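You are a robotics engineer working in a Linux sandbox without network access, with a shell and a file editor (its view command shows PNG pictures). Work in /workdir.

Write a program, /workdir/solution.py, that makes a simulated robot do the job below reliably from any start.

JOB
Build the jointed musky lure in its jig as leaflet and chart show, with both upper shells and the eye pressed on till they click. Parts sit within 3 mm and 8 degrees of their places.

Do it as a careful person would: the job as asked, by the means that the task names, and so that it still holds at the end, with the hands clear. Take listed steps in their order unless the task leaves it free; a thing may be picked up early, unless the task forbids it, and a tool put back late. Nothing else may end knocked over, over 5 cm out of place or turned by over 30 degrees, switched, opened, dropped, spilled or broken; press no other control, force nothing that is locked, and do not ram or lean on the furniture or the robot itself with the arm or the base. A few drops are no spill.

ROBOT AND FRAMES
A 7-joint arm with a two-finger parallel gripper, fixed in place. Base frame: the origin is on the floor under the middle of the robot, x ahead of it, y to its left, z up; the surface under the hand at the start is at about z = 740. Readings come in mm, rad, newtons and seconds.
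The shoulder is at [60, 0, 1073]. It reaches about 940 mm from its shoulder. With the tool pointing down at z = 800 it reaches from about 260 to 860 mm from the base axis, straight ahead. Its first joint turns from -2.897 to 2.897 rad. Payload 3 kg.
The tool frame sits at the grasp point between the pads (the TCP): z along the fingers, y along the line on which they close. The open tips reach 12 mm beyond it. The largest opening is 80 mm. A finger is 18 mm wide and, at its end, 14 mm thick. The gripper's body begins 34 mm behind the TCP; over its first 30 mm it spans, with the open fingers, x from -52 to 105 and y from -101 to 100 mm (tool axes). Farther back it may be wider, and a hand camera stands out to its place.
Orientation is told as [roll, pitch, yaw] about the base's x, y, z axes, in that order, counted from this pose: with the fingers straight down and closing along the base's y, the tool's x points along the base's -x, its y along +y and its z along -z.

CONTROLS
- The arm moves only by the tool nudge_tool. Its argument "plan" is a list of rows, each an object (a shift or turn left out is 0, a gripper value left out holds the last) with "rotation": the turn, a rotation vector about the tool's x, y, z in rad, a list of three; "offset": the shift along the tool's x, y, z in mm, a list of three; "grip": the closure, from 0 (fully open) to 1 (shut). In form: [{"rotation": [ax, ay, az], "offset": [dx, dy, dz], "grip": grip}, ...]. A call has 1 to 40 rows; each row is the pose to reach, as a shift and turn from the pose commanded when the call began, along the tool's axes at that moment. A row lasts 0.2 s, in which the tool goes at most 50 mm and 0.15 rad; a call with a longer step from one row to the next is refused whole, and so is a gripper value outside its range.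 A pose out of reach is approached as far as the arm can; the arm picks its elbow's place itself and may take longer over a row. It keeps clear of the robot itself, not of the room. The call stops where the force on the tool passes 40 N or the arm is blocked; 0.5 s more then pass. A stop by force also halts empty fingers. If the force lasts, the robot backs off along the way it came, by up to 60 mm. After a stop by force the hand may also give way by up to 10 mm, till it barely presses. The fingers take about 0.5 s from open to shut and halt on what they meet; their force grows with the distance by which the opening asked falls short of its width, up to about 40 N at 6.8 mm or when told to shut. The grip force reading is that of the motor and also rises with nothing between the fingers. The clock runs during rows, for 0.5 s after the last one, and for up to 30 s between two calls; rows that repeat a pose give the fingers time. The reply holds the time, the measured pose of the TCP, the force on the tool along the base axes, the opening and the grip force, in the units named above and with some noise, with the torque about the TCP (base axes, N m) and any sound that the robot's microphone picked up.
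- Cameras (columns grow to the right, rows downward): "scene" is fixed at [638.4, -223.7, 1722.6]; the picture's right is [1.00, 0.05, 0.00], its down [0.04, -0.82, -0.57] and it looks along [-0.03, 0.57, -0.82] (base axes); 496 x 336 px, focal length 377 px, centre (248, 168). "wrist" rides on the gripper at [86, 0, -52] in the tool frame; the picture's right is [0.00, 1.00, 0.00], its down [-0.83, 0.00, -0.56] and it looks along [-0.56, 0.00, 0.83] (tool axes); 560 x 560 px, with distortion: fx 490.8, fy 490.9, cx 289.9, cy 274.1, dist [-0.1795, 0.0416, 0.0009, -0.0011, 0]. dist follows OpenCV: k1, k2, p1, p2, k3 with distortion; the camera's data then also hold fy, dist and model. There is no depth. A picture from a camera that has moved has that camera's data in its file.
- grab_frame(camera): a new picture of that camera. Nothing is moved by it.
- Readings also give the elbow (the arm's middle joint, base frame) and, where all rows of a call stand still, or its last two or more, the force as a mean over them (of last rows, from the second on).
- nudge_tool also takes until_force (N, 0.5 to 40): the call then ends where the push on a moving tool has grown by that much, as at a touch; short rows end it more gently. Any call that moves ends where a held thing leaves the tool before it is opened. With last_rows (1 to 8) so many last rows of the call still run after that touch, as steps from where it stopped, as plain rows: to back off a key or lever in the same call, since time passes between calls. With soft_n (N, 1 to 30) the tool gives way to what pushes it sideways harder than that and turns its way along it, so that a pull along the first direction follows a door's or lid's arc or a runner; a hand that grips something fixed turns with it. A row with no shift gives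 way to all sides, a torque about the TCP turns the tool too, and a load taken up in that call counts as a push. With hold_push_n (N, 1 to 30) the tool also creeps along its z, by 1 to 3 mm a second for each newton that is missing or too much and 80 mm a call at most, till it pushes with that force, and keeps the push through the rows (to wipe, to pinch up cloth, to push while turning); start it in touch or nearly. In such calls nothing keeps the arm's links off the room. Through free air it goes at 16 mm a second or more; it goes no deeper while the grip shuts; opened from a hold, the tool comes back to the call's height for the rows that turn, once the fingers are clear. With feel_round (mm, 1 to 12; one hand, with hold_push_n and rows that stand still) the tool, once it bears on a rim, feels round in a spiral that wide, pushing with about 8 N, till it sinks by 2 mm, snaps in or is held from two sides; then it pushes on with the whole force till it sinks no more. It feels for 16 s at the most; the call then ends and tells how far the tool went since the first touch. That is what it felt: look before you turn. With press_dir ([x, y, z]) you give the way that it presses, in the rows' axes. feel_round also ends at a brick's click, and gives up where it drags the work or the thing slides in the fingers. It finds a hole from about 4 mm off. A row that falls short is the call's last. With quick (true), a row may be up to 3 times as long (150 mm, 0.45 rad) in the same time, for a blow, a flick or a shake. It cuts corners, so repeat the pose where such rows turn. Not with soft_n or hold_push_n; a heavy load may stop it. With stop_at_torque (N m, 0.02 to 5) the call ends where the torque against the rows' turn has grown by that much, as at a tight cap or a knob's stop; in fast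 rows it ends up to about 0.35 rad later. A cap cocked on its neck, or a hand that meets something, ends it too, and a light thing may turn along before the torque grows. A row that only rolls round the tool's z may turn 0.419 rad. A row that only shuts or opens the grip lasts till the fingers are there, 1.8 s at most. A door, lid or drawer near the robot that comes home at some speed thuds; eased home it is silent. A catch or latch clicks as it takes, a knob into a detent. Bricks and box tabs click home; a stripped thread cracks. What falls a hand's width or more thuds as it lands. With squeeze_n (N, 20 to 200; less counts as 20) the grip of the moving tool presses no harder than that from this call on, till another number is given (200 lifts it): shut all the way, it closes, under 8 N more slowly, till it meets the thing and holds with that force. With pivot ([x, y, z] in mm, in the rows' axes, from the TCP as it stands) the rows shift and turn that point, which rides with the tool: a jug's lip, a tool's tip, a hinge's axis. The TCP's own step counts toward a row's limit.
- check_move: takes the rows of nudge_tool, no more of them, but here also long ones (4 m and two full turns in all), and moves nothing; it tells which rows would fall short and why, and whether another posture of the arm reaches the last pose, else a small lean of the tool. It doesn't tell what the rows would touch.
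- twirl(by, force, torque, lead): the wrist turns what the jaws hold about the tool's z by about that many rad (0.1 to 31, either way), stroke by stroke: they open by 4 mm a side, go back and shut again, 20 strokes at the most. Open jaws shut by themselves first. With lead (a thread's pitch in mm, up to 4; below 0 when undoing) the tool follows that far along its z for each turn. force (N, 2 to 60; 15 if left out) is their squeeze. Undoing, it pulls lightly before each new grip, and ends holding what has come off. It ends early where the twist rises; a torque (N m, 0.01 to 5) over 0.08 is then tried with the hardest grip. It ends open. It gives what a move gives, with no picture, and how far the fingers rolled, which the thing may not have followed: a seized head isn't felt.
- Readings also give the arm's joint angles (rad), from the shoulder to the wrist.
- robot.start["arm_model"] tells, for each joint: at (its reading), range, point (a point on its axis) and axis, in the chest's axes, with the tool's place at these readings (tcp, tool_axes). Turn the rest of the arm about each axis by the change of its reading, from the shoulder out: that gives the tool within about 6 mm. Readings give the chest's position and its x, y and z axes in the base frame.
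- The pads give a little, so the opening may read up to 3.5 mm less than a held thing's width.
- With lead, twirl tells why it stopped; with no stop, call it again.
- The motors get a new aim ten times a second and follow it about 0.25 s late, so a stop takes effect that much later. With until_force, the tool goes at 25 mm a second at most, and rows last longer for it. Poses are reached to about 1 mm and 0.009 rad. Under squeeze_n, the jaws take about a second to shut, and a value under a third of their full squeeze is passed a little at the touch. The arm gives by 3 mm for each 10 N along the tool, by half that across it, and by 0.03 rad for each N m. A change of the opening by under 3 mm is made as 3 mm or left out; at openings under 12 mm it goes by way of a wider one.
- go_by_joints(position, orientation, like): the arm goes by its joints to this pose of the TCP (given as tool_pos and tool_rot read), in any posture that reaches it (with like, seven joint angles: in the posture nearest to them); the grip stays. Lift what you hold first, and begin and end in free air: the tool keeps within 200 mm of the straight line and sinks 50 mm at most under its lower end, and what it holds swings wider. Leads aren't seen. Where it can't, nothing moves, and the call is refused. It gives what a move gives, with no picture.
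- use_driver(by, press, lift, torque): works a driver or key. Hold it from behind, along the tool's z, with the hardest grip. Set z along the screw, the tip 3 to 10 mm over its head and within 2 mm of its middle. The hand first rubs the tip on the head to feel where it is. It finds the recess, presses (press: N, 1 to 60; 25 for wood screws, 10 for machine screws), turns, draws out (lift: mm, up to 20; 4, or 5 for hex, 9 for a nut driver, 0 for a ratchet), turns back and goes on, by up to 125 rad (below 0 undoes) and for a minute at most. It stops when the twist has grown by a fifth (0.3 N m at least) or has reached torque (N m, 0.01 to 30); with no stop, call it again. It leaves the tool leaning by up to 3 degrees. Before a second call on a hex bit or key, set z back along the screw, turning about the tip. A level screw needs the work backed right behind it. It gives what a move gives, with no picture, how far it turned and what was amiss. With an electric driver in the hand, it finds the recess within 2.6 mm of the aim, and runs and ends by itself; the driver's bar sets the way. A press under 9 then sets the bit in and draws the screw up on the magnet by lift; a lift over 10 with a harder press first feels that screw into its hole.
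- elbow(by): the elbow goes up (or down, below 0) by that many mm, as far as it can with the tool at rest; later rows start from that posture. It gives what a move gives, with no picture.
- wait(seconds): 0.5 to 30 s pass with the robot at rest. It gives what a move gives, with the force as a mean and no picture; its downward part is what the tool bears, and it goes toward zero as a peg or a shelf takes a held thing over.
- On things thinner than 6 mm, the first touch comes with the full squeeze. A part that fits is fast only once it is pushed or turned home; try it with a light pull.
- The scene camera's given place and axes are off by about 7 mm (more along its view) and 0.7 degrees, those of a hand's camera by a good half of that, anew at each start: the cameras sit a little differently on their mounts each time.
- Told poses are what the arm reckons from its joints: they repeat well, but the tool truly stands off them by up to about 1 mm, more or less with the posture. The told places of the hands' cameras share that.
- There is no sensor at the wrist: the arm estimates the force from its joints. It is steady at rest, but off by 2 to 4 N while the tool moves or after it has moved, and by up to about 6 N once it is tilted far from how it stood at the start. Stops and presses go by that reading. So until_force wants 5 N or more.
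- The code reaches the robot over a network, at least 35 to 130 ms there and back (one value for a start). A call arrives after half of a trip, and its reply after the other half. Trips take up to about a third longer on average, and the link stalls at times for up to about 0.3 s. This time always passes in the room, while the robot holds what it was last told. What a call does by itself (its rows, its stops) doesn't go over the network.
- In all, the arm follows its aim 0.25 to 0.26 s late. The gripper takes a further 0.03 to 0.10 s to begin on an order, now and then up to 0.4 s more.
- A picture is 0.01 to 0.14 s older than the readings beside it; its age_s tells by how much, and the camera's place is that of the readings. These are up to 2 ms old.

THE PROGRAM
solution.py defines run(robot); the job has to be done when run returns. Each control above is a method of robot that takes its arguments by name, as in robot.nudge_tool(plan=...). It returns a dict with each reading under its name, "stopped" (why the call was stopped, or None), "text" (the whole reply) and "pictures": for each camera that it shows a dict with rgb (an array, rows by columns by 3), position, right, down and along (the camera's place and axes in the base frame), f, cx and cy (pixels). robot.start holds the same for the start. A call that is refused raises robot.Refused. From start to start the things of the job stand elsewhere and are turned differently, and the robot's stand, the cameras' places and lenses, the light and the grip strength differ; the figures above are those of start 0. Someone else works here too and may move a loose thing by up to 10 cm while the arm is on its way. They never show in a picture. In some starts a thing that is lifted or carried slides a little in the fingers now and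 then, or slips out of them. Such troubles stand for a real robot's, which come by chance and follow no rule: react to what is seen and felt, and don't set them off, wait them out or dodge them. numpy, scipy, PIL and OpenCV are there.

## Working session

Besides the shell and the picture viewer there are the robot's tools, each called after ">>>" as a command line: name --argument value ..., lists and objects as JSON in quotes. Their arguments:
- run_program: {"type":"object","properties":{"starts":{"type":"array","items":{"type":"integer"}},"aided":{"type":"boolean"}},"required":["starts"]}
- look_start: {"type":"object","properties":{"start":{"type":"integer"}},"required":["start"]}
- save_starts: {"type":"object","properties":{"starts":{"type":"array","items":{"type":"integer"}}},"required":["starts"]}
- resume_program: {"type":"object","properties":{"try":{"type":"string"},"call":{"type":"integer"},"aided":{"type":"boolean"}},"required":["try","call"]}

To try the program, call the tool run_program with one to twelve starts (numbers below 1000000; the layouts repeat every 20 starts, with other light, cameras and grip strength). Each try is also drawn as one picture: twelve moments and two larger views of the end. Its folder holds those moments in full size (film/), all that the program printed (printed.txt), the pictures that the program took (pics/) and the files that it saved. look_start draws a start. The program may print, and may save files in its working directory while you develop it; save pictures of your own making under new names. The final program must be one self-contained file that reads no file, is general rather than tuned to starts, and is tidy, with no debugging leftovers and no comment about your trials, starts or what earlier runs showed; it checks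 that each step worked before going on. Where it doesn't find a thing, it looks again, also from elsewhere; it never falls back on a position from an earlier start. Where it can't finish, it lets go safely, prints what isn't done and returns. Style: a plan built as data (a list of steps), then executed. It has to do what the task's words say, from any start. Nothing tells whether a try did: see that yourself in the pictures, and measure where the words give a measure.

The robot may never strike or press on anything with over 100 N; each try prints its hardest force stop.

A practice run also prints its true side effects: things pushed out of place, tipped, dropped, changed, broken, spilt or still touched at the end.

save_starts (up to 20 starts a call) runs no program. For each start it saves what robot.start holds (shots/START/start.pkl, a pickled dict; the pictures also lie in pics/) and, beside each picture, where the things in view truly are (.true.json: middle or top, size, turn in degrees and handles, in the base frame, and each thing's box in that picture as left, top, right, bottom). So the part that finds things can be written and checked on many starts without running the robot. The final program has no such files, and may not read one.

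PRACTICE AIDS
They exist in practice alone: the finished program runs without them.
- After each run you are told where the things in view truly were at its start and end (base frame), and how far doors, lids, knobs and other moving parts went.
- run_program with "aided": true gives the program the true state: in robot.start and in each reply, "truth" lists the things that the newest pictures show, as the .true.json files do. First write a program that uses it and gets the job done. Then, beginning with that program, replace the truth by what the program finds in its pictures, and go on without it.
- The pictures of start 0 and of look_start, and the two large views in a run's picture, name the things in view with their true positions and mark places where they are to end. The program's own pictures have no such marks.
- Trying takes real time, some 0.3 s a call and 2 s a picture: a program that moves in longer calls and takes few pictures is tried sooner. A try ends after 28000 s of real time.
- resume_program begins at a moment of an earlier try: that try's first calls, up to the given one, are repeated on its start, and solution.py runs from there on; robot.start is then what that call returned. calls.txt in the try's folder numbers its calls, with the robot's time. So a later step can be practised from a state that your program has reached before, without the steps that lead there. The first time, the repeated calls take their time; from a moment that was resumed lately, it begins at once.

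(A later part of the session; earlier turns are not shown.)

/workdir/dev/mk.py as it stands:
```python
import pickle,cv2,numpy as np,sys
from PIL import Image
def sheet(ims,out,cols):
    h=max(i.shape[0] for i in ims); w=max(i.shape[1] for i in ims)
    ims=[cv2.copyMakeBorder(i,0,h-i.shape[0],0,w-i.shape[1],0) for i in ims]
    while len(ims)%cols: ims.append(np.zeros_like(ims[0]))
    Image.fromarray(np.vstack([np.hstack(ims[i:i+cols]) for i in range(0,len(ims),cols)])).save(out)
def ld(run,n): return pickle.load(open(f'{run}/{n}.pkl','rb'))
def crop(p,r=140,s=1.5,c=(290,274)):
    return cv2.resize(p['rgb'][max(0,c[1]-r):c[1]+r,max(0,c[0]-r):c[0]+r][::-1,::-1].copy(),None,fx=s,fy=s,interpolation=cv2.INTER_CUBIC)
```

```bash
cd /workdir && cat src/5_room.py; cat dev/dbg.py dev/off.py dev/lg.sh dev/mv.sh
```

```text
# ---------------------------------------------------------------- room for the hand, and grasps

def surface(shape, spacing=2.5):
    """Points on the top of each body of a shape, its edge included."""
    points = []
    for body in shape.bodies:
        hull = cv2.convexHull(body[:, :2].astype(np.float32))
        low, high = body[:, :2].min(0), body[:, :2].max(0)
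        grid = np.stack(np.meshgrid(*(np.arange(a, b, 2 * spacing) for a, b in zip(low, high))), -1).reshape(-1, 2)
        inner = [p for p in grid if cv2.pointPolygonTest(hull, tuple(p), False) > 0]
        flat = np.vstack([dotted(np.vstack([hull[:, 0], hull[:1, 0]]), spacing)] + inner)
        points.append(np.c_[flat, np.full(len(flat), body[:, 2].max())])
    return np.vstack(points)


def dotted(line, spacing):
    run = np.r_[0, np.cumsum(norm(np.diff(line, axis=0), axis=1))]
    at = np.linspace(0, run[-1], int(run[-1] / spacing) + 2)
    return np.array([np.interp(at, run, a) for a in line.T]).T


SURFACES = {name: surface(shape) for name, shape in SHAPES.items()}
WIRES = {'wire hanger': np.vstack([dotted(l, 2) for l in HANGER_WIRE.lines]) + [0, 0, 1],
         'joint link': np.vstack([dotted(l, 2) for l in wire(-12, 12).lines]) + [0, 0, 1]}
NO_POINTS = np.zeros((0, 3))


def solid(things):
    return np.vstack([NO_POINTS] + [apply(t.pose, np.vstack([SURFACES[t.name], WIRES.get(t.name, NO_POINTS)]))
                                    for t in things])


def find_walls(chart, views, things):
    """Points on what stands behind the parts: leaflet and chart, which lean back, and the cans."""
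    far = norm(chart.grid - SHOULDER[:2], axis=-1) > 600
    standing = (chart.seen & ~chart.table & far & ~chart.shade(things, views, 8)).astype(np.uint8)
    standing = cv2.morphologyEx(cv2.morphologyEx(standing, cv2.MORPH_CLOSE, disc(2)), cv2.MORPH_OPEN, disc(16))
    depth = cv2.distanceTransform(standing, cv2.DIST_L2, 5)[::4, ::4] * chart.cell
    points = [NO_POINTS]
    for height in range(10, 260, 30):
        face = chart.grid[::4, ::4][(depth > 0.3 * height) & (depth < 0.3 * height + 8)]
        points.append(np.c_[face, np.full(len(face), TABLE + height)])
    return np.vstack(points)


def clearance(T, opening, points):
    """The room beside the fingers and the hand's body, among the points that they don't pass over."""
    x, y, z = apply(inv(T), points).T
    fingers = np.maximum(abs(x) - 9, abs(y) - opening / 2 - 14 - np.clip(-4 - z, 0, 32))
    body = np.minimum(np.maximum(abs(x) - 52, abs(y) - 101), np.maximum(abs(x - 55) - 55, abs(y) - 55))
    return min(fingers[z < TIP + 0.3].min(initial=99), body[z < -30].min(initial=99))


HAND_CORNERS = np.array([[-52, 0, -34], [110, 0, -34], [0, 101, -34], [0, -101, -34]], float)


@dataclass
class Grasp:
    tool: np.ndarray      # the tool's pose in the part's frame
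    width: float
    opening: float
    cost: float = 0.0
    direct: bool = True   # whether the part can go straight to its place in this grasp


def make_grasp(name, spot, tip, yaw, pitch):
    """The middle of the fingertips' edge at `tip` above a spot of the part; None if they don't fit."""
    T = tool_pose((*spot, tip), yaw, pitch) @ pose((0, 0, -TIP))
    top = SURFACES[name]
    x, y, z = apply(inv(T), np.vstack([top, top * [1, 1, 0] + [0, 0, tip]])).T
    pinched = y[(abs(x) < 9) & (z < TIP + 4)]
    width = np.ptp(pinched)
    if width > 70:
        return None
    T = T @ pose((0, (pinched.min() + pinched.max()) / 2, 0))
    opening = min(80.0, width + (22 if width > 30 else 16))
    wires = apply(inv(T), WIRES.get(name, NO_POINTS))
    if clearance(np.eye(4), opening, wires[abs(wires[:, 1]) > width / 2 - 2.5] - [0, 0, 1.2]) < 1:
        return None
    return Grasp(T, width, opening, 6 * abs(pitch))


def tilted_tip(tip, pitch):
    """The height for the middle of the fingertips' edge that leaves its low corner at `tip`."""
    return tip + 9 * abs(np.sin(pitch))


ALONG, ACROSS = [0.0, PI], [PI / 2, -PI / 2]
ROUND_PARTS = ('rattle chamber', 'small slug', 'large slug', 'glass eye')

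# Where a part is taken to be set in: the spot, the fingertips' height and the hand's yaws on it.
HOLDS = {
    'lower tail shell': ((8, 0), 4.0, ALONG),
    'lower head shell': ((-12, 0), 4.0, ALONG),
    'upper tail shell': ((8, 0), 2.5, ALONG),
    'upper head shell': ((-10, 0), 2.5, ALONG),
    'joint link': ((0, 0), 10.2, ACROSS),
    'wire hanger': ((0, 0), 10.6, ALL_ROUND),
    'rattle chamber': ((0, 0), 10.0, ALL_ROUND),
    'small slug': ((0, 0), 10.0, ALL_ROUND),
    'large slug': ((0, 0), 10.0, ALL_ROUND),
    'glass eye': ((0, 0), 3.0, ALL_ROUND),
    'diving lip': ((0, -7), 24.0, ACROSS),
}


@cache
def direct_grasps(name):
    spot, tip, yaws = HOLDS[name]
    grasps = []
    pitches = np.radians([0, 5, -5, 10, -10] + ([15, -15, 22, -22, 30] if name == 'diving lip' else []))
    for yaw in yaws:
        for pitch in pitches:
            grasp = make_grasp(name, spot, tilted_tip(tip - 0.5 * bool(pitch), pitch), yaw, pitch)
            if grasp:
                # The camera has to see the hanger's ring and the lip's blade.
                away = {'wire hanger': 2 * max(0, np.cos(yaw) - 0.3), 'diving lip': 2 * (yaw < 0)}
                grasp.cost += away.get(name, 0)
                grasps += [grasp, narrowed(grasp)]
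    return grasps


@cache
def fetching_grasps(name):
    """Grasps that only serve to bring a part to where it can be taken well."""
    grasps = []
    if 'shell' in name:
        spots = [(x, 0) for x in (np.arange(-60, 70, 15) if 'head' in name else np.arange(-42, 43, 12))]
    else:
        spots = [(-19, 0), (19, 0)] if name == 'joint link' else [(0, 0)]
    for spot in spots:
        for yaw in ALL_ROUND:
            askew = np.arcsin(abs(np.sin(yaw))) if 'shell' in name else 0
            for pitch in np.radians([0, 10, -10, 15, -15, 20, 25, 30, 35, 40]) if askew < 1.1 else []:
                tips = [tilted_tip(2.0, pitch)] + ([10.8 + abs(pitch)] if 'shell' not in name and name != 'glass eye' else [])
                for tip in tips:
                    grasp = make_grasp(name, spot, tip, yaw, pitch)
                    if grasp:
                        grasp.cost += 6 * askew + abs(spot[0]) / 25 + (tip > 10)
                        grasp.direct = False
                        grasps += [grasp, narrowed(grasp)]
    return grasps if name != 'diving lip' else []


def narrowed(grasp):
    return replace(grasp, opening=grasp.width + 7, cost=grasp.cost + 1.5)


def cost_of(T, opening, points):
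    """How badly a tool pose suits the arm and fits among the points; infinite if it doesn't."""
    cost = strain(T)
    if cost == np.inf or apply(T, HAND_CORNERS)[:, 2].min() < TABLE + 6:
        return np.inf
    room = clearance(T, opening, points)
    return np.inf if room < 1 else cost + max(0, 8 - room) ** 2 / 10


def near(points, T, radius=190):
    return points[norm(points[:, :2] - T[:2, 3], axis=1) < radius]




# ---- development only
import pickle, time
np.set_printoptions(suppress=True, precision=2, linewidth=250)
LOG = [None]; REC = []; CLOCK = [0, 0]
def dbg(*a):
    a = [round(x, 2) if isinstance(x, (float, np.floating)) else x for x in a]
    print(f'[{len(REC)} {CLOCK[0]:.0f}s]', *a, file=LOG[0], flush=True)
STD = ('clock','tool_pos','tool_rot','ft_force','moment','gripper_width','grip_force','joint angles','elbow','chest position','chest axes','stops so far','mean force')
def dbg_move(arm, goal):
    L = arm.reply; CLOCK[0] = L['clock']
    extra = [l[:150] for l in L['text'].split('\n') if l.split(':')[0] not in STD and not l.startswith(('joints allow', 'truth'))]
    dbg('    mv', arm.tool[:3, 3].round(1), 'err', (arm.tool - goal)[:3, 3].round(1), 'F', L['ft_force'], 'w', L['gripper_width'], 'q', L['joint angles'][2], L['joint angles'][6], *extra)
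TRUTH = [None]
def dbg_truth(name, T):
    name = {'small slug': 'small ballast slug', 'large slug': 'large ballast slug'}.get(name, name)
    c = [t for t in TRUTH[0] or [] if t['name'] == name]
    if not c: return ''
    p = apply(T, [12.3 if name == 'wire hanger' else 0, 0, 0])
    t = min(c, key=lambda t: norm(p[:2] - t['centre'][:2]))
    return f"| true {(p - t['centre'])[:2].round(1)} dz {p[2] - t['foot_top_z'][0]:.1f} dyaw {np.degrees(wrap(yaw_of(T) - np.radians(t['yaw']))):.0f} tilt {t['tilt']}"
class Recorder:
    def __init__(s, r): s.r = r; s.start = r.start; s.Refused = r.Refused; s.f = open('rec.pkl', 'wb'); s.save('start', {}, r.start)
    def save(s, n, k, L):
        L = dict(L); TRUTH[0] = L.get('truth') or (None if L.get('pictures') else TRUTH[0])
        if 'pictures' in L: L['pictures'] = {c: {a: b for a, b in p.items() if a != 'rgb'} for c, p in L['pictures'].items()}
        pickle.dump((n, k, L), s.f); s.f.flush()
    def __getattr__(s, n):
        def call(**k):
            L = getattr(s.r, n)(**k); REC.append(1); s.save(n, k, L); return L
        return call
_run = globals().get('run')
def run(robot):
    LOG[0] = open('log.txt', 'w')
    globals().get('dev_run', _run)(Recorder(robot))
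_survey = Builder.survey
def _saving_survey(b):
    _survey(b); pickle.dump((b.arm.rig.told, b.arm.rig.correction, b.arm.bias, b.colour, b.built[0].pose), open('rig.pkl', 'wb'))
Builder.survey = _saving_survey
"""offline helpers"""
import sys,pickle,json,glob,os,time; sys.path.insert(0,'/workdir/dev')
os.system('cd /workdir; cat src/[0-9]*.py > dev/sol.py')
from sol import *
from mk import sheet, ld
np.set_printoptions(suppress=True,precision=2,linewidth=200)
def told(p):
    A=np.array([p['right'],p['down'],p['along']],float).T
    u,_,vt=np.linalg.svd(A); T=np.eye(4); T[:3,:3]=u@vt; T[:3,3]=p['position']; return T
M0=np.eye(4); M0[:3,:3]=np.array([[0,1,0],[-.827,0,-.5622],[-.5622,0,.827]]).T; M0[:3,3]=[86.6,0,-52.3]
x15=pickle.load(open('/workdir/dev/cal15.pkl','rb')); C15=pose(x15[6:9],x15[9:12])
def mkview(p,corr=np.eye(4),w=None):
    r=Rig(); r.told=M0; r.correction=corr
    return View(p,r,p.get('w',80) if w is None else w)
def draw(v,items,s=2,pad=25,mask=None,crop=True,gap=3):
    im=cv2.resize(np.clip(v.image*1.25,0,255).astype(np.uint8),None,fx=s,fy=s,interpolation=cv2.INTER_CUBIC); al=[]
    mask=v.cover() if mask is None else mask
    for sh,T in items:
        P,_=v.outline(sh,inv(v.camera)@T,mask,gap); px=v.project(apply(T,P)); al.append(px)
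        for p in ((px+.5)*s-.5).round().astype(int): cv2.circle(im,tuple(map(int,p)),0 if s<3 else 1,(0,255,255),-1)
    al=np.vstack(al) if al else []
    if crop and len(al):
        lo=(np.clip(al.min(0)-pad,0,559)*s).astype(int); hi=(np.clip(al.max(0)+pad,0,559)*s).astype(int); im=im[lo[1]:hi[1],lo[0]:hi[0]]
    return im[::-1,::-1].copy()
NAME={'small ballast slug':'small slug','large ballast slug':'large slug','slotted block':'block'}
def tpose(t):
    n=NAME.get(t['name'],t['name']); T=level(*t['centre'][:2],t['foot_top_z'][0],np.radians(t['yaw']))
    if n=='wire hanger': T=T@level(-12.3)
    return n,T

def load_rec(run):
    """list of (name, kwargs, reply) with rgb put back"""
    out=[]; f=open(f'{run}/rec.pkl','rb')
    while True:
        try: out.append(pickle.load(f))
        except (EOFError,pickle.UnpicklingError): break
    pics=sorted(glob.glob(f'{run}/pics/*_wrist.png')); k=0
    for n,kw,L in out:
        if 'wrist' in (L.get('pictures') or {}):
            if k<len(pics): L['pictures']['wrist']['path']=pics[k]
            k+=1
    return out
def rgb(p):
    if 'rgb' not in p: p['rgb']=cv2.imread(p['path'])[...,::-1].copy()
    return p
class Replay:
    """plays back a recorded run, as long as the calls are the same"""
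    class Refused(Exception): pass
    def __init__(s,run):
        s.rec=load_rec(run); s.i=0; s.start=s.rec[0][2]; rgb(s.start['pictures']['wrist'])
    def __getattr__(s,n):
        def call(**k):
            s.i+=1; m,_,L=s.rec[s.i]; assert m==n,(s.i,m,n)
            if 'wrist' in (L.get('pictures') or {}) and n=='grab_frame': rgb(L['pictures']['wrist'])
            return L
        return call
import sol as _sol
_sol.dbg=lambda *a: None; _sol.dbg_move=lambda *a: None; _sol.dbg_truth=lambda *a: ""
class Run:
    """views of a recorded run, with its calibration"""
    def __init__(s,name):
        s.dir=f'/workdir/runs/{name}'; s.rec=load_rec(s.dir); f=f'{s.dir}/rig.pkl'
        if not os.path.exists(f):
            b=Builder(Replay(s.dir)); b.survey(); pickle.dump((b.arm.rig.told,b.arm.rig.correction,b.arm.bias,b.colour,b.built[0].pose),open(f,'wb'))
        s.rig=Rig(); s.rig.told,s.rig.correction,s.bias,s.colour,s.jig=pickle.load(open(f,'rb'))
    def view(s,i):
        w=[L['gripper_width'] for n,k,L in s.rec[:i+1] if 'gripper_width' in L][-1]
        return View(rgb(s.rec[i][2]['pictures']['wrist']),s.rig,w)
    def truth(s,i,name):
        return [tpose(t)[1] for t in s.rec[i][2]['truth'] if tpose(t)[0]==name]
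def show(ims,cols):
    if os.path.exists('/workdir/dev/a.png'): os.remove('/workdir/dev/a.png')
    sheet(ims,'/workdir/dev/a.png',cols)
#!/bin/sh
# dev/lg.sh run [from [to]] : log without moves
grep -v '  mv \|  snap \| stock ' runs/$1/log.txt | sed 's/  */ /g; s/\[ /[/g; s/ \]/]/g' | awk -F'[][ ]' -v a=${2:-0} -v b=${3:-99999} '$2>=a && $2<=b' | cut -c1-170
#!/bin/sh
grep -v ' stock ' runs/$1/log.txt | sed 's/  */ /g; s/\[ /[/g; s/ \]/]/g' | awk -F'[][ ]' -v a=${2:-0} -v b=${3:-99999} '$2>=a && $2<=b' | cut -c1-230
```

```bash
cd /workdir && cat src/6_job.py
```

```text
# ---------------------------------------------------------------- the job

@dataclass
class Step:
    part: str
    holder: str           # what the part goes into or onto
    seat: np.ndarray      # the part's pose on the holder
    entry: float          # how far above its seat the part first meets the holder
    click: bool = False
    covers: bool = False  # whether the part hides its holder from the camera


def pocket(pockets, index, yaw=0.0):
    return level(*pockets[index][:2], SEAM - POCKET_DEPTH, yaw)


PLAN = [
    Step('lower tail shell', 'jig', level(-93), 14, covers=True),
    Step('lower head shell', 'jig', level(58), 14, covers=True),
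    Step('joint link', 'lower head shell', pocket(HEAD_POCKETS, 0) @ level(-19), POCKET_DEPTH),
    Step('rattle chamber', 'lower head shell', pocket(HEAD_POCKETS, 1), POCKET_DEPTH),
    Step('small slug', 'lower tail shell', pocket(TAIL_POCKETS, 2), POCKET_DEPTH),
    Step('large slug', 'lower head shell', pocket(HEAD_POCKETS, 2), POCKET_DEPTH),
    Step('wire hanger', 'lower tail shell', pocket(TAIL_POCKETS, 0, PI), POCKET_DEPTH),
    Step('wire hanger', 'lower tail shell', pocket(TAIL_POCKETS, 1, -PI / 2), POCKET_DEPTH),
    Step('wire hanger', 'lower head shell', pocket(HEAD_POCKETS, 3, -PI / 2), POCKET_DEPTH),
    Step('wire hanger', 'lower head shell', pocket(HEAD_POCKETS, 4), POCKET_DEPTH),
    Step('diving lip', 'lower head shell', level(46.5, -33), 12),
    Step('upper tail shell', 'lower tail shell', level(z=SEAM), 8, click=True, covers=True),
    Step('upper head shell', 'lower head shell', level(z=SEAM), 8, click=True, covers=True),
    Step('glass eye', 'upper head shell', level(*EYE_SEAT), 4, click=True),
]

SEATED = {'joint link': link(POCKET_DEPTH), 'wire hanger': hanger(POCKET_DEPTH),
          'rattle chamber': cylinder(8.5, POCKET_DEPTH), 'small slug': cylinder(7.5, POCKET_DEPTH),
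          'large slug': cylinder(10, POCKET_DEPTH)}

LOOK = 55.0           # how far the hand stands back from a grasp for a close look
RELEASE = 7.0         # by how much the fingers open to let go
CLEAR = 0.42          # the least quality of a fit in a close look
cheapest = itemgetter(0)


class Unfinished(Exception):
    """The job can't go on."""


class Builder:
    def __init__(self, robot):
        self.arm = Arm(robot)
        scene = robot.start['pictures']['scene']
        eye, along = np.array(scene['position']), np.array(scene['along'])
        self.middle = bearing(eye + along * (TABLE - eye[2]) / along[2])
        self.colour = self.chart = None
        self.built = []          # the jig and what has been set in
        self.loose = []          # what lies on the table
        self.walls = NO_POINTS
        self.held = None         # the part in the hand, with its pose in the tool frame

    # ---- moving

    def obstacles(self, *without):
        return np.vstack([solid([t for t in self.built + self.loose if t not in without]), self.walls])

    def travel(self, goal, opening=None):
        """Goes to a pose, as low as what lies on the way allows, and round the boards."""
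        start, end = coordinates(self.arm.tool), coordinates(goal)
        wide = max(self.arm.opening, opening or 0)
        for radius in (np.inf, 760, 700, 640, 580, 500):
            inner = [np.r_[c[0], min(c[1], radius), c[2:]] for c in (start, end)]
            way = np.vstack([np.linspace(start, inner[0], 6), np.linspace(*inner, 40), np.linspace(inner[1], end, 6)])
            way[:, 2] = np.maximum(way[:, 2], self.cruising_heights(way, wide))
            poses = [from_coordinates(c) for c in way]
            if all(stretch(T) < STRETCH_LIMIT + 2 and clearance(T, wide, near(self.walls, T, 230)) > 0 for T in poses):
                break
        if not self.arm.route([start, *way, end], 26 if self.held else 42, opening):
            raise Trouble('the move was stopped')
        if norm(self.arm.tool[:3, 3] - goal[:3, 3]) > 12 or angle_between(self.arm.tool, goal) > 0.06:
            self.arm.take(self.arm.robot.go_by_joints(
                position=(raised(goal, 60)[:3, 3] - self.arm.bias).tolist(),
                orientation=[end[3], end[4], wrap(end[0] + end[5])], like=[end[0], 0.3, 0, 2, 0, 0.8, -end[5]]))
            self.arm.line(goal)

    def cruising_heights(self, way, opening):
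        """For each point of a way, the height at which fingers and load pass over everything."""
        carried = [box(-9, 9, -opening / 2 - 14, opening / 2 + 14, 0, TIP)] + (self.held.bodies() if self.held else [])
        carried = np.vstack(carried)
        points = solid(self.built + self.loose)
        places = np.array([polar(*c[:3])[:2] for c in way])
        reach = norm(carried[:, :2], axis=1).max() + 12
        distance = norm(places[:, None] - points[None, :, :2], axis=2)
        tops = (points[:, 2] - 0.8 * np.maximum(distance - reach, 0)).max(1, initial=TABLE + (6 if self.held else 25))
        hang = [-(carried @ from_coordinates(c)[2, :3]).min() for c in way]
        return tops + hang + 10

    def overview(self, point, height=275):
        """A picture of a place from above, with the fingers out of the way."""
        azimuth, radius = bearing(point), norm(point[:2] - SHOULDER[:2])
        pitch = 0.3
        T = tool_pose(polar(azimuth, np.clip(radius - 25 - 0.3 * height, 330, 680), TABLE + height - 65), azimuth, pitch)
        self.travel(T, 80)
        return self.arm.snap()

    def side_view(self, T):
        """A picture of the lip's face."""
        azimuth, radius = coordinates(T)[:2]
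        options = [(tool_pose(polar(azimuth, radius - back, T[2, 3] + 95), yaw_of(T) + turn + half), back / 20 + abs(turn))
                   for back in (0, 30, 60, 90) for turn in (0, 0.5, -0.5) for half in (0, PI)]
        self.travel(min(options, key=lambda o: o[1] + cost_of(o[0], 80, near(self.walls, o[0])))[0], 80)
        return self.arm.snap()

    def sweep(self, half_angle, count, radius=430):
        views = []
        azimuths = self.middle + np.linspace(-half_angle, half_angle, count)
        for azimuth in azimuths[::-1] if bearing(self.arm.tool[:3, 3]) > self.middle else azimuths:
            self.travel(tool_pose(polar(azimuth, radius, TABLE + 275), azimuth), 80)
            views.append(self.arm.snap())
        return views

    # ---- learning the table

    def survey(self):
        """Finds the jig, calibrates the camera on it, and notes parts and boards."""
        for half_angle, count, radius in ((0.9, 7, 430), (1.4, 9, 520)):
            views = self.sweep(half_angle, count, radius)
            self.colour = table_chroma(views)
            jig = find_jig(Chart(views, self.colour), views)
            if jig:
                break
        else:
            raise Trouble('the jig is not to be seen')
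        self.built = [jig]
        self.calibrate(jig, facing(views, jig.pose, 3))
        self.built.append(Thing('tabs', jig.pose))
        self.chart = self.take_stock(views)
        self.walls = find_walls(self.chart, views, self.built + self.loose)

    def calibrate(self, jig, far_views):
        """Fits the camera's mounting error and the jig's pose to pictures from all four sides."""
        rig, views = self.arm.rig, []
        for turn in (-PI / 2, 0, PI / 2, PI):
            yaw = bearing(jig.pose[:3, 3]) + turn
            aim = apply(jig.pose, [0, -10, 0]) + 30 * np.array([np.cos(yaw), np.sin(yaw), 0])
            self.travel(tool_pose(aim, yaw, 0.1) @ pose(-apply(rig.told, [0, 0, 225])), 80)
            views.append(self.arm.snap())
        self.arm.learn_mount()
        views += far_views
        spread = np.array([15, 15, 0.03, 3, 3, 3, 0.01, 0.01, 0.01])

        def to_camera(x, view):
            return inv(view.camera @ pose(x[3:6], x[6:])) @ jig.pose @ level(x[0], x[1], 0, x[2])

        def accept(x):
            rig.correction, jig.pose = rig.correction @ pose(x[3:6], x[6:]), jig.pose @ level(x[0], x[1], 0, x[2])

        marks = rectangle(-80, 80, *JIG_BOARD[2:], 0)
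        seen = [v.project(apply(track([v], jig.shape, jig.pose, 24, 0.05)[0], marks)) for v in views]
        accept(least_squares(lambda x: np.r_[np.ravel([v.pixels(apply(to_camera(x, v), marks)) - s
                                                       for v, s in zip(views, seen)]) / 3, x / spread],
                             np.zeros(9), x_scale=spread, loss='soft_l1').x)
        x, jig.quality, _ = fit([(v, v.cover(), jig.shape, to_camera) for v in views], spread, (12, 8, 5, 3, 2, 1.5))
        accept(x)
        dbg('calibrated', jig.quality, jig.pose[:2, 3], np.degrees(yaw_of(jig.pose)), rig.correction[:3, 3], np.degrees(Rotation.from_matrix(rig.correction[:3, :3]).as_rotvec()), rig.told[:3, 3], self.arm.bias)  #dbg

    def take_stock(self, views):
        """Replaces what is known of the table, as far as the views show it."""
        chart = Chart(views, self.colour)
        found = find_big(chart, views, self.built)
        kept = [t for t in self.loose if chart.shows(t) < 0.95 and t.name not in [f.name for f in found]]
        found += find_small(chart, views, self.built + found + [t for t in kept if 'shell' in t.name or 'block' in t.name])
        self.loose = found + [t for t in kept if all(gap(t, f) > 1 for f in found)]
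        dbg('stock', [(t.name, t.pose[:2, 3].round(), round(t.quality, 2)) for t in found])  #dbg
        return chart

    def candidates(self, part):
        found = sorted((t for t in self.loose if t.part == part), key=lambda t: -t.quality)
        return found[:4 if part == 'wire hanger' else 1]

    def search(self, part, point=None):
        """Looks for a part: where it was last, then over the whole table, from more and more places."""
        known = len(self.candidates(part))
        if point is not None:
            self.take_stock([self.overview(point)])
        for half_angle, count, radius in ((0.9, 7, 430), (1.1, 9, 600), (1.4, 8, 340)):
            if len(self.candidates(part)) > known:
                return
            self.take_stock(self.sweep(half_angle, count, radius))
        if not self.candidates(part):
            raise Unfinished(f'the {part} is not to be seen')

    # ---- taking a part

    def holder(self, name):
        return next(t for t in self.built if t.name == name)

    def place_of(self, step):
        if step.part == 'joint link':
            return joining(self.holder('lower tail shell').pose @ pocket(TAIL_POCKETS, 3),
                           self.holder('lower head shell').pose @ pocket(HEAD_POCKETS, 0))
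        return self.holder(step.holder).pose @ step.seat

    def placing(self, step, tool, width):
        """The cost and the part's turn for setting it in with the tool standing so on it."""
        place = self.place_of(step)
        points = NO_POINTS if step.click else near(solid(self.built), place, 70)
        turns = ALL_ROUND if step.part in ROUND_PARTS else [0, PI] if step.part == 'joint link' else [0]
        return min((cost_of(place @ level(yaw=turn) @ tool, width + RELEASE, points), turn) for turn in turns)

    def options(self, thing, grasps, *ignored):
        points = near(self.obstacles(thing, *ignored), thing.pose, 260)
        costed = [(g.cost + cost_of(thing.pose @ g.tool, g.opening, points), thing, g) for g in grasps(thing.part)]
        return [option for option in costed if option[0] < np.inf]

    def choose(self, step, things):
        """The best thing to take and the grasp on it: to set it in, to fetch it, or to clear the way to it."""
        options = [o for t in things if t.part == step.part for o in self.options(t, direct_grasps)]
        options = sorted(options, key=cheapest)[:1 if step.part in ROUND_PARTS else None]
        options = [(cost + self.placing(step, g.tool, g.width)[0], t, g) for cost, t, g in options]
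        options = [o for o in options if o[0] < np.inf] or [o for t in things for o in self.options(t, fetching_grasps)]
        for other in sorted(self.loose, key=lambda t: apart(t.pose, things[0].pose))[1:4]:
            if not options and other.name in HOLDS and any(self.options(things[0], g, other) for g in (direct_grasps, fetching_grasps)):
                options = self.options(other, fetching_grasps)
        if not options:
            raise Trouble(f'there is no room to take the {step.part}')
        best = min(options, key=cheapest)  #dbg
        dbg('choose', best[1].name, best[1].pose[:2, 3], 'cost', best[0], 'direct', best[2].direct, 'open', best[2].opening, np.degrees(coordinates(best[1].pose @ best[2].tool)[3:]))  #dbg
        return min(options, key=cheapest)[1:]

    def hiding(self, thing):
        """The bodies that may stand in front of a thing, or right behind it."""
        return [b for t in self.built[2:] + self.loose if t is not thing and apart(t.pose, thing.pose) < 150 for b in t.bodies()]

    def approach(self, step):
        """Ends above a part that two looks in a row have shown at the same place."""
        thing = None
        self.arm.lift_elbow()
        for _ in range(8):
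            if not self.candidates(step.part):
                self.search(step.part)
            last, (thing, grasp) = thing, self.choose(step, [thing] if thing else self.candidates(step.part))
            if thing.part == 'diving lip' and not last:
                views = [self.side_view(thing.pose)]
                flipped = thing.pose @ inv(LIP_IN_BLOCK) @ level(yaw=PI) @ LIP_IN_BLOCK
                seen = best_fit(views, [(thing.name, thing.pose), (thing.name, flipped)], 5, 0.1)
            else:
                self.travel(thing.pose @ grasp.tool @ pose((0, 0, -LOOK)), max(grasp.opening, 36))
                turn = 0 if thing.part in ROUND_PARTS else 0.06 if 'shell' in thing.part else 0.2
                seen = best_fit([self.arm.snap()], [(thing.name, thing.pose)], 6, turn, self.hiding(thing))
            dbg('look', thing.name, seen.quality, 'moved', (seen.pose - thing.pose)[:2, 3], np.degrees(wrap(yaw_of(seen.pose) - yaw_of(thing.pose))), dbg_truth(thing.part, seen.pose))  #dbg
            if seen.quality < CLEAR:
                self.loose.remove(thing)
                self.search(thing.part, thing.pose[:3, 3])
                thing = None
                continue
            steady = apart(seen.pose, thing.pose) < 3.5 and angle_between(seen.pose, thing.pose) < 0.2
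            thing.pose = seen.pose
            if steady and (last or thing.part != 'diving lip'):
                return thing, grasp
        raise Trouble(f'the {step.part} does not lie still')

    def grip(self, thing, grasp):
        """Takes the part, sees how it sits in the fingers, and lifts it."""
        arm, goal = self.arm, thing.pose @ grasp.tool
        arm.line(goal @ pose((0, 0, -32)), opening=grasp.opening)
        arm.line(goal @ pose((0, 0, -20)), goal, step=5, until_force=10)
        if norm((arm.tool - goal)[:3, 3]) > 3:
            raise Trouble('the fingers met something')
        arm.open(0)
        guess = arm.tool @ inv(grasp.tool)
        askew = 0 if grasp.direct or 'shell' not in thing.part else abs(guess[:3, 0] @ arm.tool[:3, 1])
        turn = 0 if thing.part in ROUND_PARTS else 0.06 + 1.2 * askew
        seen = best_fit([arm.snap()], [(thing.part, level(*guess[:2, 3], thing.pose[2, 3], yaw_of(guess)))], 3 + 25 * askew, turn)
        dbg('shut', arm.opening, grasp.width, seen.quality, (inv(arm.tool) @ (seen.pose - guess))[:3, 3], np.degrees(wrap(yaw_of(seen.pose) - yaw_of(guess))), dbg_truth(thing.part, seen.pose))  #dbg
        if not max(1.5, grasp.width * (1 - askew) - 3.7) < arm.opening < grasp.width + 1.5 or seen.quality < FAINT:
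            arm.open(grasp.opening)
            raise Trouble(f'the {thing.part} is not in the fingers')
        if thing.part == 'diving lip':
            self.loose.append(Thing('block', thing.pose @ inv(LIP_IN_BLOCK)))
        self.loose.remove(thing)
        self.held, self.width = Thing(thing.part, inv(arm.tool) @ seen.pose, seen.quality), arm.opening
        if not arm.line(raised(arm.tool, 20), step=7):
            raise Trouble('the lift was stopped')

    def free_spot(self, shunned):
        """A pose on the bare table for the held part, with room to take it again, far from the shunned things."""
        points, own = self.obstacles(), solid([Thing(self.held.name, np.eye(4))])[::4]
        tree, now = cKDTree(points[:, :2]), self.arm.tool @ self.held.pose
        bare = cv2.distanceTransform(cv2.medianBlur(self.chart.table.astype(np.uint8), 15), cv2.DIST_L2, 3) * self.chart.cell

        def cost(spot):
            flat = apply(spot, own)
            room = min(tree.query(flat[:, :2])[0].min(), lookup(bare, self.chart.cells(flat)).min() + 5)
            if room < 12 or any(apart(spot, t.pose) < 220 for t in shunned):
                return np.inf
            return (cost_of(spot @ inv(self.held.pose), self.width + RELEASE, near(points, spot))
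                    + max(0, 40 - room) / 5 + apart(spot, now) / 80 + angle_between(spot, now) / 3)

        return min((level(*polar(self.middle + turn, radius, TABLE), yaw_of(now) + yaw) for radius in range(420, 730, 30)
                    for turn in np.linspace(-0.8, 0.8, 25) for yaw in ALL_ROUND[::4]), key=cost)

    def set_down(self, shunned=()):
        spot = self.free_spot(shunned)
        goal = spot @ inv(self.held.pose)
        self.travel(raised(goal, 20))
        self.arm.line(raised(goal, -3), step=3, until_force=7)
        self.loose.append(Thing(self.held.name, spot))
        self.release()

    def release(self):
        self.held = None
        self.arm.open(self.width + RELEASE + 2)
        self.arm.line(self.arm.tool @ pose((0, 0, -LOOK)), step=12)

    # ---- setting a part in

    def set_in(self, step):
        """Brings the held part to its place, lowers it till it sits, and lets go."""
        arm, held = self.arm, self.held
        turn = level(yaw=self.placing(step, inv(held.pose), self.width)[1])
        self.travel(raised(self.place_of(step) @ turn @ inv(held.pose), step.entry + 20))
        self.aim(step, arm.snap())
        goal = self.place_of(step) @ turn @ inv(held.pose)
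        above = raised(goal, step.entry + 4)
        arm.line(above, step=5, until_force=9)
        goal = level(*(above - arm.tool)[:2, 3]) @ goal
        arm.line(raised(goal, step.entry + 3), raised(goal, -4), step=2, until_force=9)
        proud = (arm.tool - goal)[2, 3]
        dbg('proud', proud)  #dbg
        if proud > 3:
            arm.follow([arm.tool] * 2, hold_push_n=10, feel_round=4, press_dir=(-arm.tool[2, :3]).tolist())
            proud = (arm.tool - goal)[2, 3]
            dbg('proud after feeling', proud)  #dbg
        if proud > 3:
            raise Trouble(f'the {step.part} does not go in')
        if step.part == 'glass eye':
            self.push(raised(goal, -14))
        self.built.append(Thing(step.part, self.place_of(step) @ turn))
        self.release()

    def aim(self, step, view):
        """Renews the poses of the held part and of its holder from a picture of both."""
        held = self.held
        guess = view.tool @ held.pose
        T, quality = track([view], held.shape, guess, 3, 0 if step.part in ROUND_PARTS else 0.08)
        dbg('in hand', quality, held.quality, (inv(view.tool) @ (T - guess))[:3, 3], np.degrees(wrap(yaw_of(T) - yaw_of(guess))), dbg_truth(step.part, T))  #dbg
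        if quality < 0.6 * held.quality or apart(T, guess) > (2 if step.covers else 1) or angle_between(T, guess) > 0.07:
            raise Trouble(f'the {step.part} has slid in the fingers')
        held.pose = inv(view.tool) @ T
        if not step.covers:
            for name in {step.holder, 'lower tail shell' if step.part == 'joint link' else step.holder}:
                self.refit(self.holder(name), view, [apply(T, b) for b in held.shape.bodies])

    def refit(self, shell, view, hidden=()):
        above = [b for t in self.built[2:] if t is not shell and t.pose[2, 3] >= shell.pose[2, 3] - 1
                 for b in (SEATED[t.name].at(t.pose).bodies if t.name in SEATED else t.bodies())]
        T, quality = track([view], shell.shape, shell.pose, 2, 0.015, above + list(hidden))
        dbg('refit', shell.name, quality, (T - shell.pose)[:2, 3], np.degrees(wrap(yaw_of(T) - yaw_of(shell.pose))), dbg_truth(shell.name, T))  #dbg
        if quality > CLEAR:
            shell.pose = T

    def check(self, step):
        """Sees from above that the last part sits in its place."""
        thing, view = self.built[-1], self.arm.snap()
        turn = 0 if step.part in ROUND_PARTS else 0.03 if step.covers else 0.15
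        T, quality = track([view], SEATED.get(step.part, thing.shape), thing.pose, 3, turn)
        if quality < CLEAR or apart(T, thing.pose) > 3:
            T, quality = track([self.overview(T[:3, 3], 220)], SEATED.get(step.part, thing.shape), thing.pose, 3, turn)
        dbg('check', step.part, quality, (T - thing.pose)[:2, 3], np.degrees(wrap(yaw_of(T) - yaw_of(thing.pose))), dbg_truth(step.part, T))  #dbg
        if quality < FAINT or apart(T, thing.pose) > 3:
            self.built.pop()
            raise Trouble(f'the {step.part} does not sit in its place')
        thing.pose = T
        if step.part in SEATED:
            self.refit(self.holder(step.holder), view)

    def push(self, goal):
        """Presses toward a pose, harder the second time, till there is a click."""
        for force in (25, 38):
            if self.arm.clicks == self.clicks:
                self.arm.line(goal, step=1.5, until_force=force)

    def press_home(self, step):
        thing = self.built[-1]
        height, yaw = thing.shape.bodies[0][:, 2].max(), yaw_of(self.arm.tool) + PI
        for x in (0, 25, -25) if step.covers else (0, 0):
            if self.arm.clicks == self.clicks:
                top = tool_pose(apply(thing.pose, [x, 0, height + TIP]), yaw)
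                self.arm.line(raised(top, 25), opening=0)
                self.arm.line(raised(top, 4), step=5, until_force=10)
                self.push(raised(top, -16))
                self.arm.line(raised(top, 25))
        if self.arm.clicks == self.clicks:
            raise Unfinished(f'the {step.part} does not click')

    # ---- the steps

    def carry_out(self, step):
        for _ in range(8):
            try:
                self.clicks = self.arm.clicks
                thing, grasp = self.approach(step)
                self.grip(thing, grasp)
                if not grasp.direct:
                    self.set_down(self.candidates(step.part)[:1] if thing.part != step.part else ())
                    continue
                self.set_in(step)
                self.check(step)
                if step.click:
                    self.press_home(step)
                return
            except Trouble as trouble:
                print(f'Trying again: {trouble}.')
                dbg('TROUBLE', trouble)  #dbg
                self.recover()
        raise Unfinished(f'the {step.part} could not be set in')

    def recover(self):
        """Frees the hand, and looks at what lies where the trouble was."""
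        arm = self.arm
        point = arm.tool[:3, 3]
        if self.held and arm.opening < 0.5 * self.width:
            self.held = None
        arm.line(raised(arm.tool, 25), step=8)
        if self.held:
            self.set_down()
        else:
            self.take_stock([self.overview(point)])

    def withdraw(self):
        if self.held:
            self.set_down()
        self.overview(self.built[0].pose[:3, 3] if self.built else self.arm.tool[:3, 3])


def run(robot):
    builder, todo = Builder(robot), list(PLAN)
    try:
        builder.survey()
        while todo:
            dbg('=====', todo[0].part)  #dbg
            builder.carry_out(todo[0])
            todo.pop(0)
    except (Trouble, Unfinished, robot.Refused) as reason:
        print(f"Stopped: {reason}. Not done: {', '.join(step.part for step in todo)}.")
    try:
        builder.withdraw()
    except (Trouble, robot.Refused) as reason:
        print(f'The hand could not be withdrawn: {reason}.')
    if not todo:
        print('The lure is built.')
```

```bash
cd /workdir && for s in 0 1 2 16; do echo "== $s"; grep -n '=====' runs/012_start$s/log.txt | tr '\n' ' ' | sed 's/===== //g' | cut -c1-700; echo; done; ls runs/012_start2 runs/012_start2/film
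```

```text
== 0
25:[22 35s] lower tail shell 47:[37 66s] lower head shell 87:[65 115s] joint link 111:[79 134s] rattle chamber 134:[93 152s] small slug 157:[107 171s] large slug 180:[121 190s] wire hanger 203:[135 210s] wire hanger 226:[149 229s] wire hanger 249:[163 247s] wire hanger 272:[177 268s] diving lip 298:[193 291s] upper tail shell 346:[227 344s] upper head shell 408:[271 427s] glass eye 

== 1
25:[22 35s] lower tail shell 46:[36 64s] lower head shell 118:[98 162s] joint link 142:[112 181s] rattle chamber 166:[127 200s] small slug 189:[141 220s] large slug 212:[155 239s] wire hanger 235:[169 261s] wire hanger 258:[183 282s] wire hanger 281:[197 300s] wire hanger 308:[213 323s] diving lip 336:[230 353s] upper tail shell 373:[256 394s] upper head shell 400:[275 441s] glass eye 

== 2
25:[22 36s] lower tail shell 74:[55 105s] lower head shell 95:[69 127s] joint link 119:[83 147s] rattle chamber 142:[97 166s] small slug 165:[111 184s] large slug 188:[125 203s] wire hanger 211:[139 221s] wire hanger 234:[153 242s] wire hanger 257:[167 265s] wire hanger 330:[224 348s] diving lip 381:[257 405s] upper tail shell 404:[272 429s] upper head shell 427:[287 452s] glass eye 

== 16
25:[22 37s] lower tail shell 46:[36 66s] lower head shell 74:[54 97s] joint link 98:[68 117s] rattle chamber 121:[82 136s] small slug 172:[118 202s] large slug 196:[133 223s] wire hanger 221:[148 247s] wire hanger 246:[164 272s] wire hanger 283:[189 311s] wire hanger 320:[214 354s] diving lip 

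runs/012_start2:
calls.txt
film
film.png
log.txt
pics
printed.txt
rec.pkl
rig.pkl
solution.py

runs/012_start2/film:
00_0s.png
01_32s.png
02_56s.png
03_87s.png
04_110s.png
05_142s.png
06_168s.png
07_211s.png
08_265s.png
09_333s.png
10_394s.png
11_477s.png
```

View /workdir/start0/pics/000_scene.png

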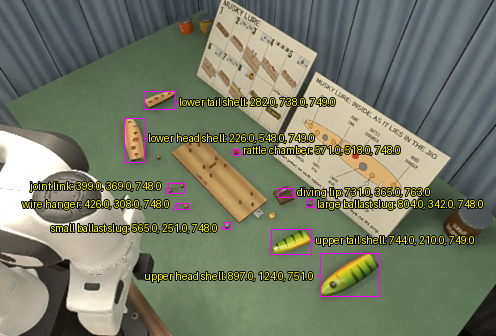

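```bash
cd /workdir && dev/mv.sh 012_start0 177 193; echo; dev/mv.sh 012_start2 224 257
```

```text
[177 268s] snap [-0.2 0.3 0.2]
[177 268s] check wire hanger 0.5 [1.64 0.94] -0.96 | true [0.5 2.8] dz -0.0 dyaw 2 tilt 0
[177 268s] refit lower head shell 0.74 [0.3 0.33] 0.02 | true [0.2 1.6] dz 0.0 dyaw -0 tilt 0
[177 268s] ===== diving lip
[177 268s] choose block with lip [721. 360.66] cost 2.47 direct True open 20.0 [-0. 15. 179.55]
[178 271s] mv [720.9 360.1 839.] err [-0.1 -0.6 -1.] F [0.5, 0.3, 1.9] w 79.8 q 0.1 -1.52
[179 271s] snap [-0.2 0.5 0.4]
[179 271s] look block with lip 0.51 moved [9.15 5.5] 179.43 | true [-0.8 1.2] dz -0.0 dyaw -0 tilt 0
[179 271s] choose block with lip [730.16 366.16] cost 0.25 direct True open 20.0 [0. 0. -1.06]
[180 276s] mv [724.4 362.9 836.5] err [0.5 -0. 0.5] F [1.4, 1.1, 0.3] w 36.2 q -0.18 -0.07
[181 276s] snap [0.1 0.4 0.1]
[181 276s] look block with lip 0.58 moved [0.54 0.1] 0.33 | true [-0.3 1.3] dz -0.0 dyaw -0 tilt 0
[182 277s] mv [724.7 362.3 812.3] err [0.2 -0.7 -0.7] F [1.2, 1.4, 1.9] w 20.2 q -0.18 -0.07
[183 279s] mv [724.8 363.5 781.2] err [0.3 0.5 0.2] F [0.0, 0.8, -0.2] w 20.2 q -0.16 -0.08
[184 280s] mv [724.8 363.3 781.2] err [0. -0.2 0.] F [0.2, 0.8, 0.0] w 3.0 q -0.16 -0.08
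[185 280s] snap [0.1 0.1 0.]
[185 280s] shut 3.0 4.0 0.93 [-0.04 0.2 0.22] 0.12 | true [-0.1 0.9] dz -0.0 dyaw 0 tilt 0
[186 281s] mv [724.9 363.5 801.] err [0. 0.1 -0.2] F [1.4, 1.3, 1.2] w 3.0 q -0.16 -0.07
[187 284s] mv [571.2 327.4 820.3] err [-0.7 0.1 0.1] F [2.2, 1.3, 3.2] w 3.0 q -0.14 -0.3
[188 284s] snap [0.1 0. 0.1]
[188 284s] in hand 0.81 0.93 [-0.16 0.22 0.] 0.38 | true [0.2 1.8] dz 0.2 dyaw 0 tilt 0
[188 284s] refit lower head shell 0.83 [-0.54 -0.6] 0.02 | true [-0.3 1.] dz 0.0 dyaw -0 tilt 0
[189 285s] mv [571.6 326.5 803.8] err [0.2 0.1 -0.4] F [0.4, 2.9, 1.1] w 3.0 q -0.13 -0.31
[190 288s] mv [571.5 326.9 788.2] err [0.3 0.5 4.] F [0.0, 0.2, 3.1] w 3.0 q -0.13 -0.3 stopped in row 11: the force on the tool changed by as much as was asked; the commanded pose now lies on the row's line, as far along as the t
[190 288s] proud -0.04
[191 289s] mv [571.5 326.9 788.1] err [0. 0. -0.1] F [0.2, 0.3, 2.3] w 12.0 q -0.13 -0.3
[192 291s] mv [570.8 326. 842.9] err [-0.5 -1.1 -0.2] F [-0.4, 0.3, 1.4] w 12.0 q -0.14 -0.28
[193 291s] snap [-0.1 0.2 0.2]
[193 291s] check diving lip 0.71 [-0.32 0.04] -0.47 | true [-0.1 0.8] dz 0.0 dyaw -1 tilt 0
[193 291s] ===== upper tail shell
[193 291s] choose upper tail shell [743.35 210.44] cost 0.88 direct True open 60.4 [0. 0. 11.09]

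[224 348s] snap [0.3 0.1 -0.1]
[224 348s] check wire hanger 0.6 [0.51 -0.11] -2.32 | true [1.9 -0.3] dz 0.0 dyaw 7 tilt 5
[224 348s] refit lower head shell 0.8 [-0.36 -0.29] -0.54 | true [0.3 -1.8] dz 0.0 dyaw -1 tilt 0
[224 348s] ===== diving lip
[224 348s] choose block with lip [690.84 510.05] cost 1.23 direct True open 20.0 [0. -5. -10.57]
[225 352s] mv [667.5 491. 840.2] err [0. -0.2 0.2] F [-0.1, -0.7, 0.2] w 80.2 q 0.41 -1.23
[226 352s] snap [-0.2 0.1 -0.2]
[226 352s] look block with lip 0.51 moved [0.15 -0.01] 0.1 | true [-0. -2.] dz -0.0 dyaw -0 tilt 0
[226 352s] choose block with lip [690.99 510.04] cost 1.24 direct True open 20.0 [-0. -5. -10.46]
[227 356s] mv [679.6 504.3 836.] err [-0.1 0.4 -0.1] F [0.9, 0.1, 1.6] w 36.5 q 0.16 0.26
[228 356s] snap [-0. 0.2 -0.2]
[228 356s] look block with lip 0.46 moved [-0.2 0.35] 0.37 | true [-0.2 -1.6] dz -0.0 dyaw -0 tilt 0
[229 358s] mv [680.9 504.3 813.8] err [-0.4 -0.8 0.7] F [0.0, -0.8, 0.5] w 20.5 q 0.15 0.26
[230 360s] mv [684.2 507.1 780.5] err [0.5 0.6 -0.8] F [0.9, -1.1, 2.4] w 20.5 q 0.15 0.25
[231 360s] mv [684.3 507.1 780.9] err [0.1 0. 0.4] F [0.7, -0.4, 1.7] w 3.0 q 0.15 0.24
[232 360s] snap [0.3 0.1 0.4]
[232 360s] shut 3.0 4.0 0.85 [-0.05 0.93 -0.4] 2.58 | true [-0.3 -0.1] dz -0.0 dyaw 3 tilt 0
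[233 362s] mv [683.8 507. 801.1] err [-0.8 -0.2 -0.2] F [0.6, -0.4, -1.3] w 3.0 q 0.15 0.24
[234 365s] mv [536.9 358.2 819.3] err [-0.4 0.3 -1.] F [2.3, -0.4, 1.3] w 3.0 q 0.23 0.07
[235 365s] snap [0.2 0. -0.]
[235 365s] in hand 0.56 0.85 [-0.06 -2.26 -0.01] -5.49 | true [1.6 -2.3] dz 0.0 dyaw -2 tilt 0
[235 365s] TROUBLE the diving lip has slid in the fingers
[236 366s] mv [536.8 357.8 844.1] err [-0.3 -0.4 -0.2] F [0.7, 1.4, -1.3] w 3.0 q 0.25 0.05
[237 370s] mv [470.1 300. 796.3] err [0.5 -0.1 0.] F [1.2, 0.6, 1.4] w 3.0 q 0.48 -0.91
[238 373s] mv [470.4 300.3 776.1] err [0.8 0.2 2.8] F [1.6, -0.7, 2.2] w 3.0 q 0.43 -0.88 stopped in row 8: the force on the tool changed by as much as was asked; the commanded pose now lies on the row's line, as far along as the 
[239 374s] mv [469.9 300.2 776.] err [-0.5 -0.1 -0.1] F [-0.2, 1.4, 1.2] w 12.2 q 0.43 -0.88
[240 376s] mv [471.1 295.7 830.5] err [0. -0. -0.3] F [0.5, 0.1, 0.3] w 12.2 q 0.57 -0.97
[240 376s] choose diving lip [466.97 307.37] cost 0.21 direct True open 20.0 [0. 0. 67.67]
[241 379s] mv [466.7 307.4 835.4] err [-0.2 0. 0.4] F [1.0, -1.5, 1.0] w 79.8 q 0.23 0.52
[242 379s] snap [0. -0.1 0.1]
[242 379s] look diving lip 0.52 moved [1.68 -1.14] -2.61 | true [-0.4 -2.8] dz 0.0 dyaw 0 tilt 0
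[242 379s] choose diving lip [468.65 306.24] cost 0.2 direct True open 20.0 [0. 0. 65.26]
[243 383s] mv [470.4 299.6 831.] err [0.4 0.2 -0.] F [0.5, 0.6, 0.6] w 36.1 q 0.48 -0.88
[244 383s] snap [0.1 -0.2 0.1]
[244 383s] look diving lip 0.55 moved [0.35 -1.11] 0.68 | true [-0. -3.9] dz -0.0 dyaw 1 tilt 0
[245 384s] mv [470. 298.6 808.2] err [-0.4 0.3 0.2] F [0.2, 0.3, 1.1] w 20.1 q 0.44 -0.86
[246 386s] mv [470.7 298.7 775.6] err [0.3 0.4 -0.4] F [1.4, -0.9, 0.7] w 20.1 q 0.38 -0.81
[247 387s] mv [470.7 298.6 775.6] err [0. -0.1 0.] F [1.4, -1.0, 0.8] w 3.0 q 0.38 -0.81
[248 387s] snap [0.1 -0.3 0.1]
[248 387s] shut 3.0 4.0 0.75 [-2.07 0.32 -0.41] 0.25 | true [-0.5 -1.5] dz -0.0 dyaw 1 tilt 0
[249 389s] mv [471. 298.2 795.4] err [0.2 -0.1 -0.3] F [0.4, -0.8, 0.2] w 3.0 q 0.42 -0.84
[250 392s] mv [535.5 356.7 820.2] err [-0.2 -0.3 0.5] F [0.5, -0.7, 0.6] w 3.0 q 0.24 0.03
[251 392s] snap [-0.1 0.2 0.3]
[251 392s] in hand 0.91 0.75 [0.15 0.77 -0.] 2.38 | true [-0.6 -0.9] dz -0.2 dyaw 3 tilt 0
[251 392s] refit lower head shell 0.8 [-0.55 0.1] 0.07 | true [-0.2 -1.7] dz 0.0 dyaw -1 tilt 0
[252 394s] mv [535.2 356.8 803.4] err [-0.3 -0.1 -0.3] F [0.5, 0.1, 2.3] w 3.0 q 0.22 0.08
[253 396s] mv [536.6 357.7 795.3] err [0.7 0.7 11.6] F [-0.4, -1.3, 0.0] w 3.0 q 0.22 0.07 stopped in row 9: the force on the tool changed by as much as was asked; the commanded pose now lies on the row's line, as far along as the
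[253 396s] proud 7.62
[254 403s] mv [535.1 361.2 787.6] err [-1.5 3.5 -7.7] F [0.6, -0.5, 1.1] w 3.0 q 0.22 0.09 the tool went since the first touch: [-2.1, 3.4, -7.7] stopped in row 2: it sank and bears again, or is held from two sides; the commanded 
[254 403s] proud after feeling -0.08
[255 404s] mv [535.1 361.3 787.5] err [0. 0.1 -0.1] F [0.4, -0.8, 1.4] w 12.2 q 0.22 0.09
[256 405s] mv [536.1 361. 842.6] err [0.4 -0.3 0.1] F [1.9, 0.7, -0.6] w 12.2 q 0.25 0.07
[257 405s] snap [0.2 0. 0.1]
[257 405s] check diving lip 0.55 [-1.37 2.03] -2.88 | true [-1.6 -3.] dz 0.0 dyaw 1 tilt 0
[257 405s] ===== upper tail shell
[257 405s] choose upper tail shell [519.04 234.16] cost 0.85 direct True open 60.4 [0. 0. 40.38]
```

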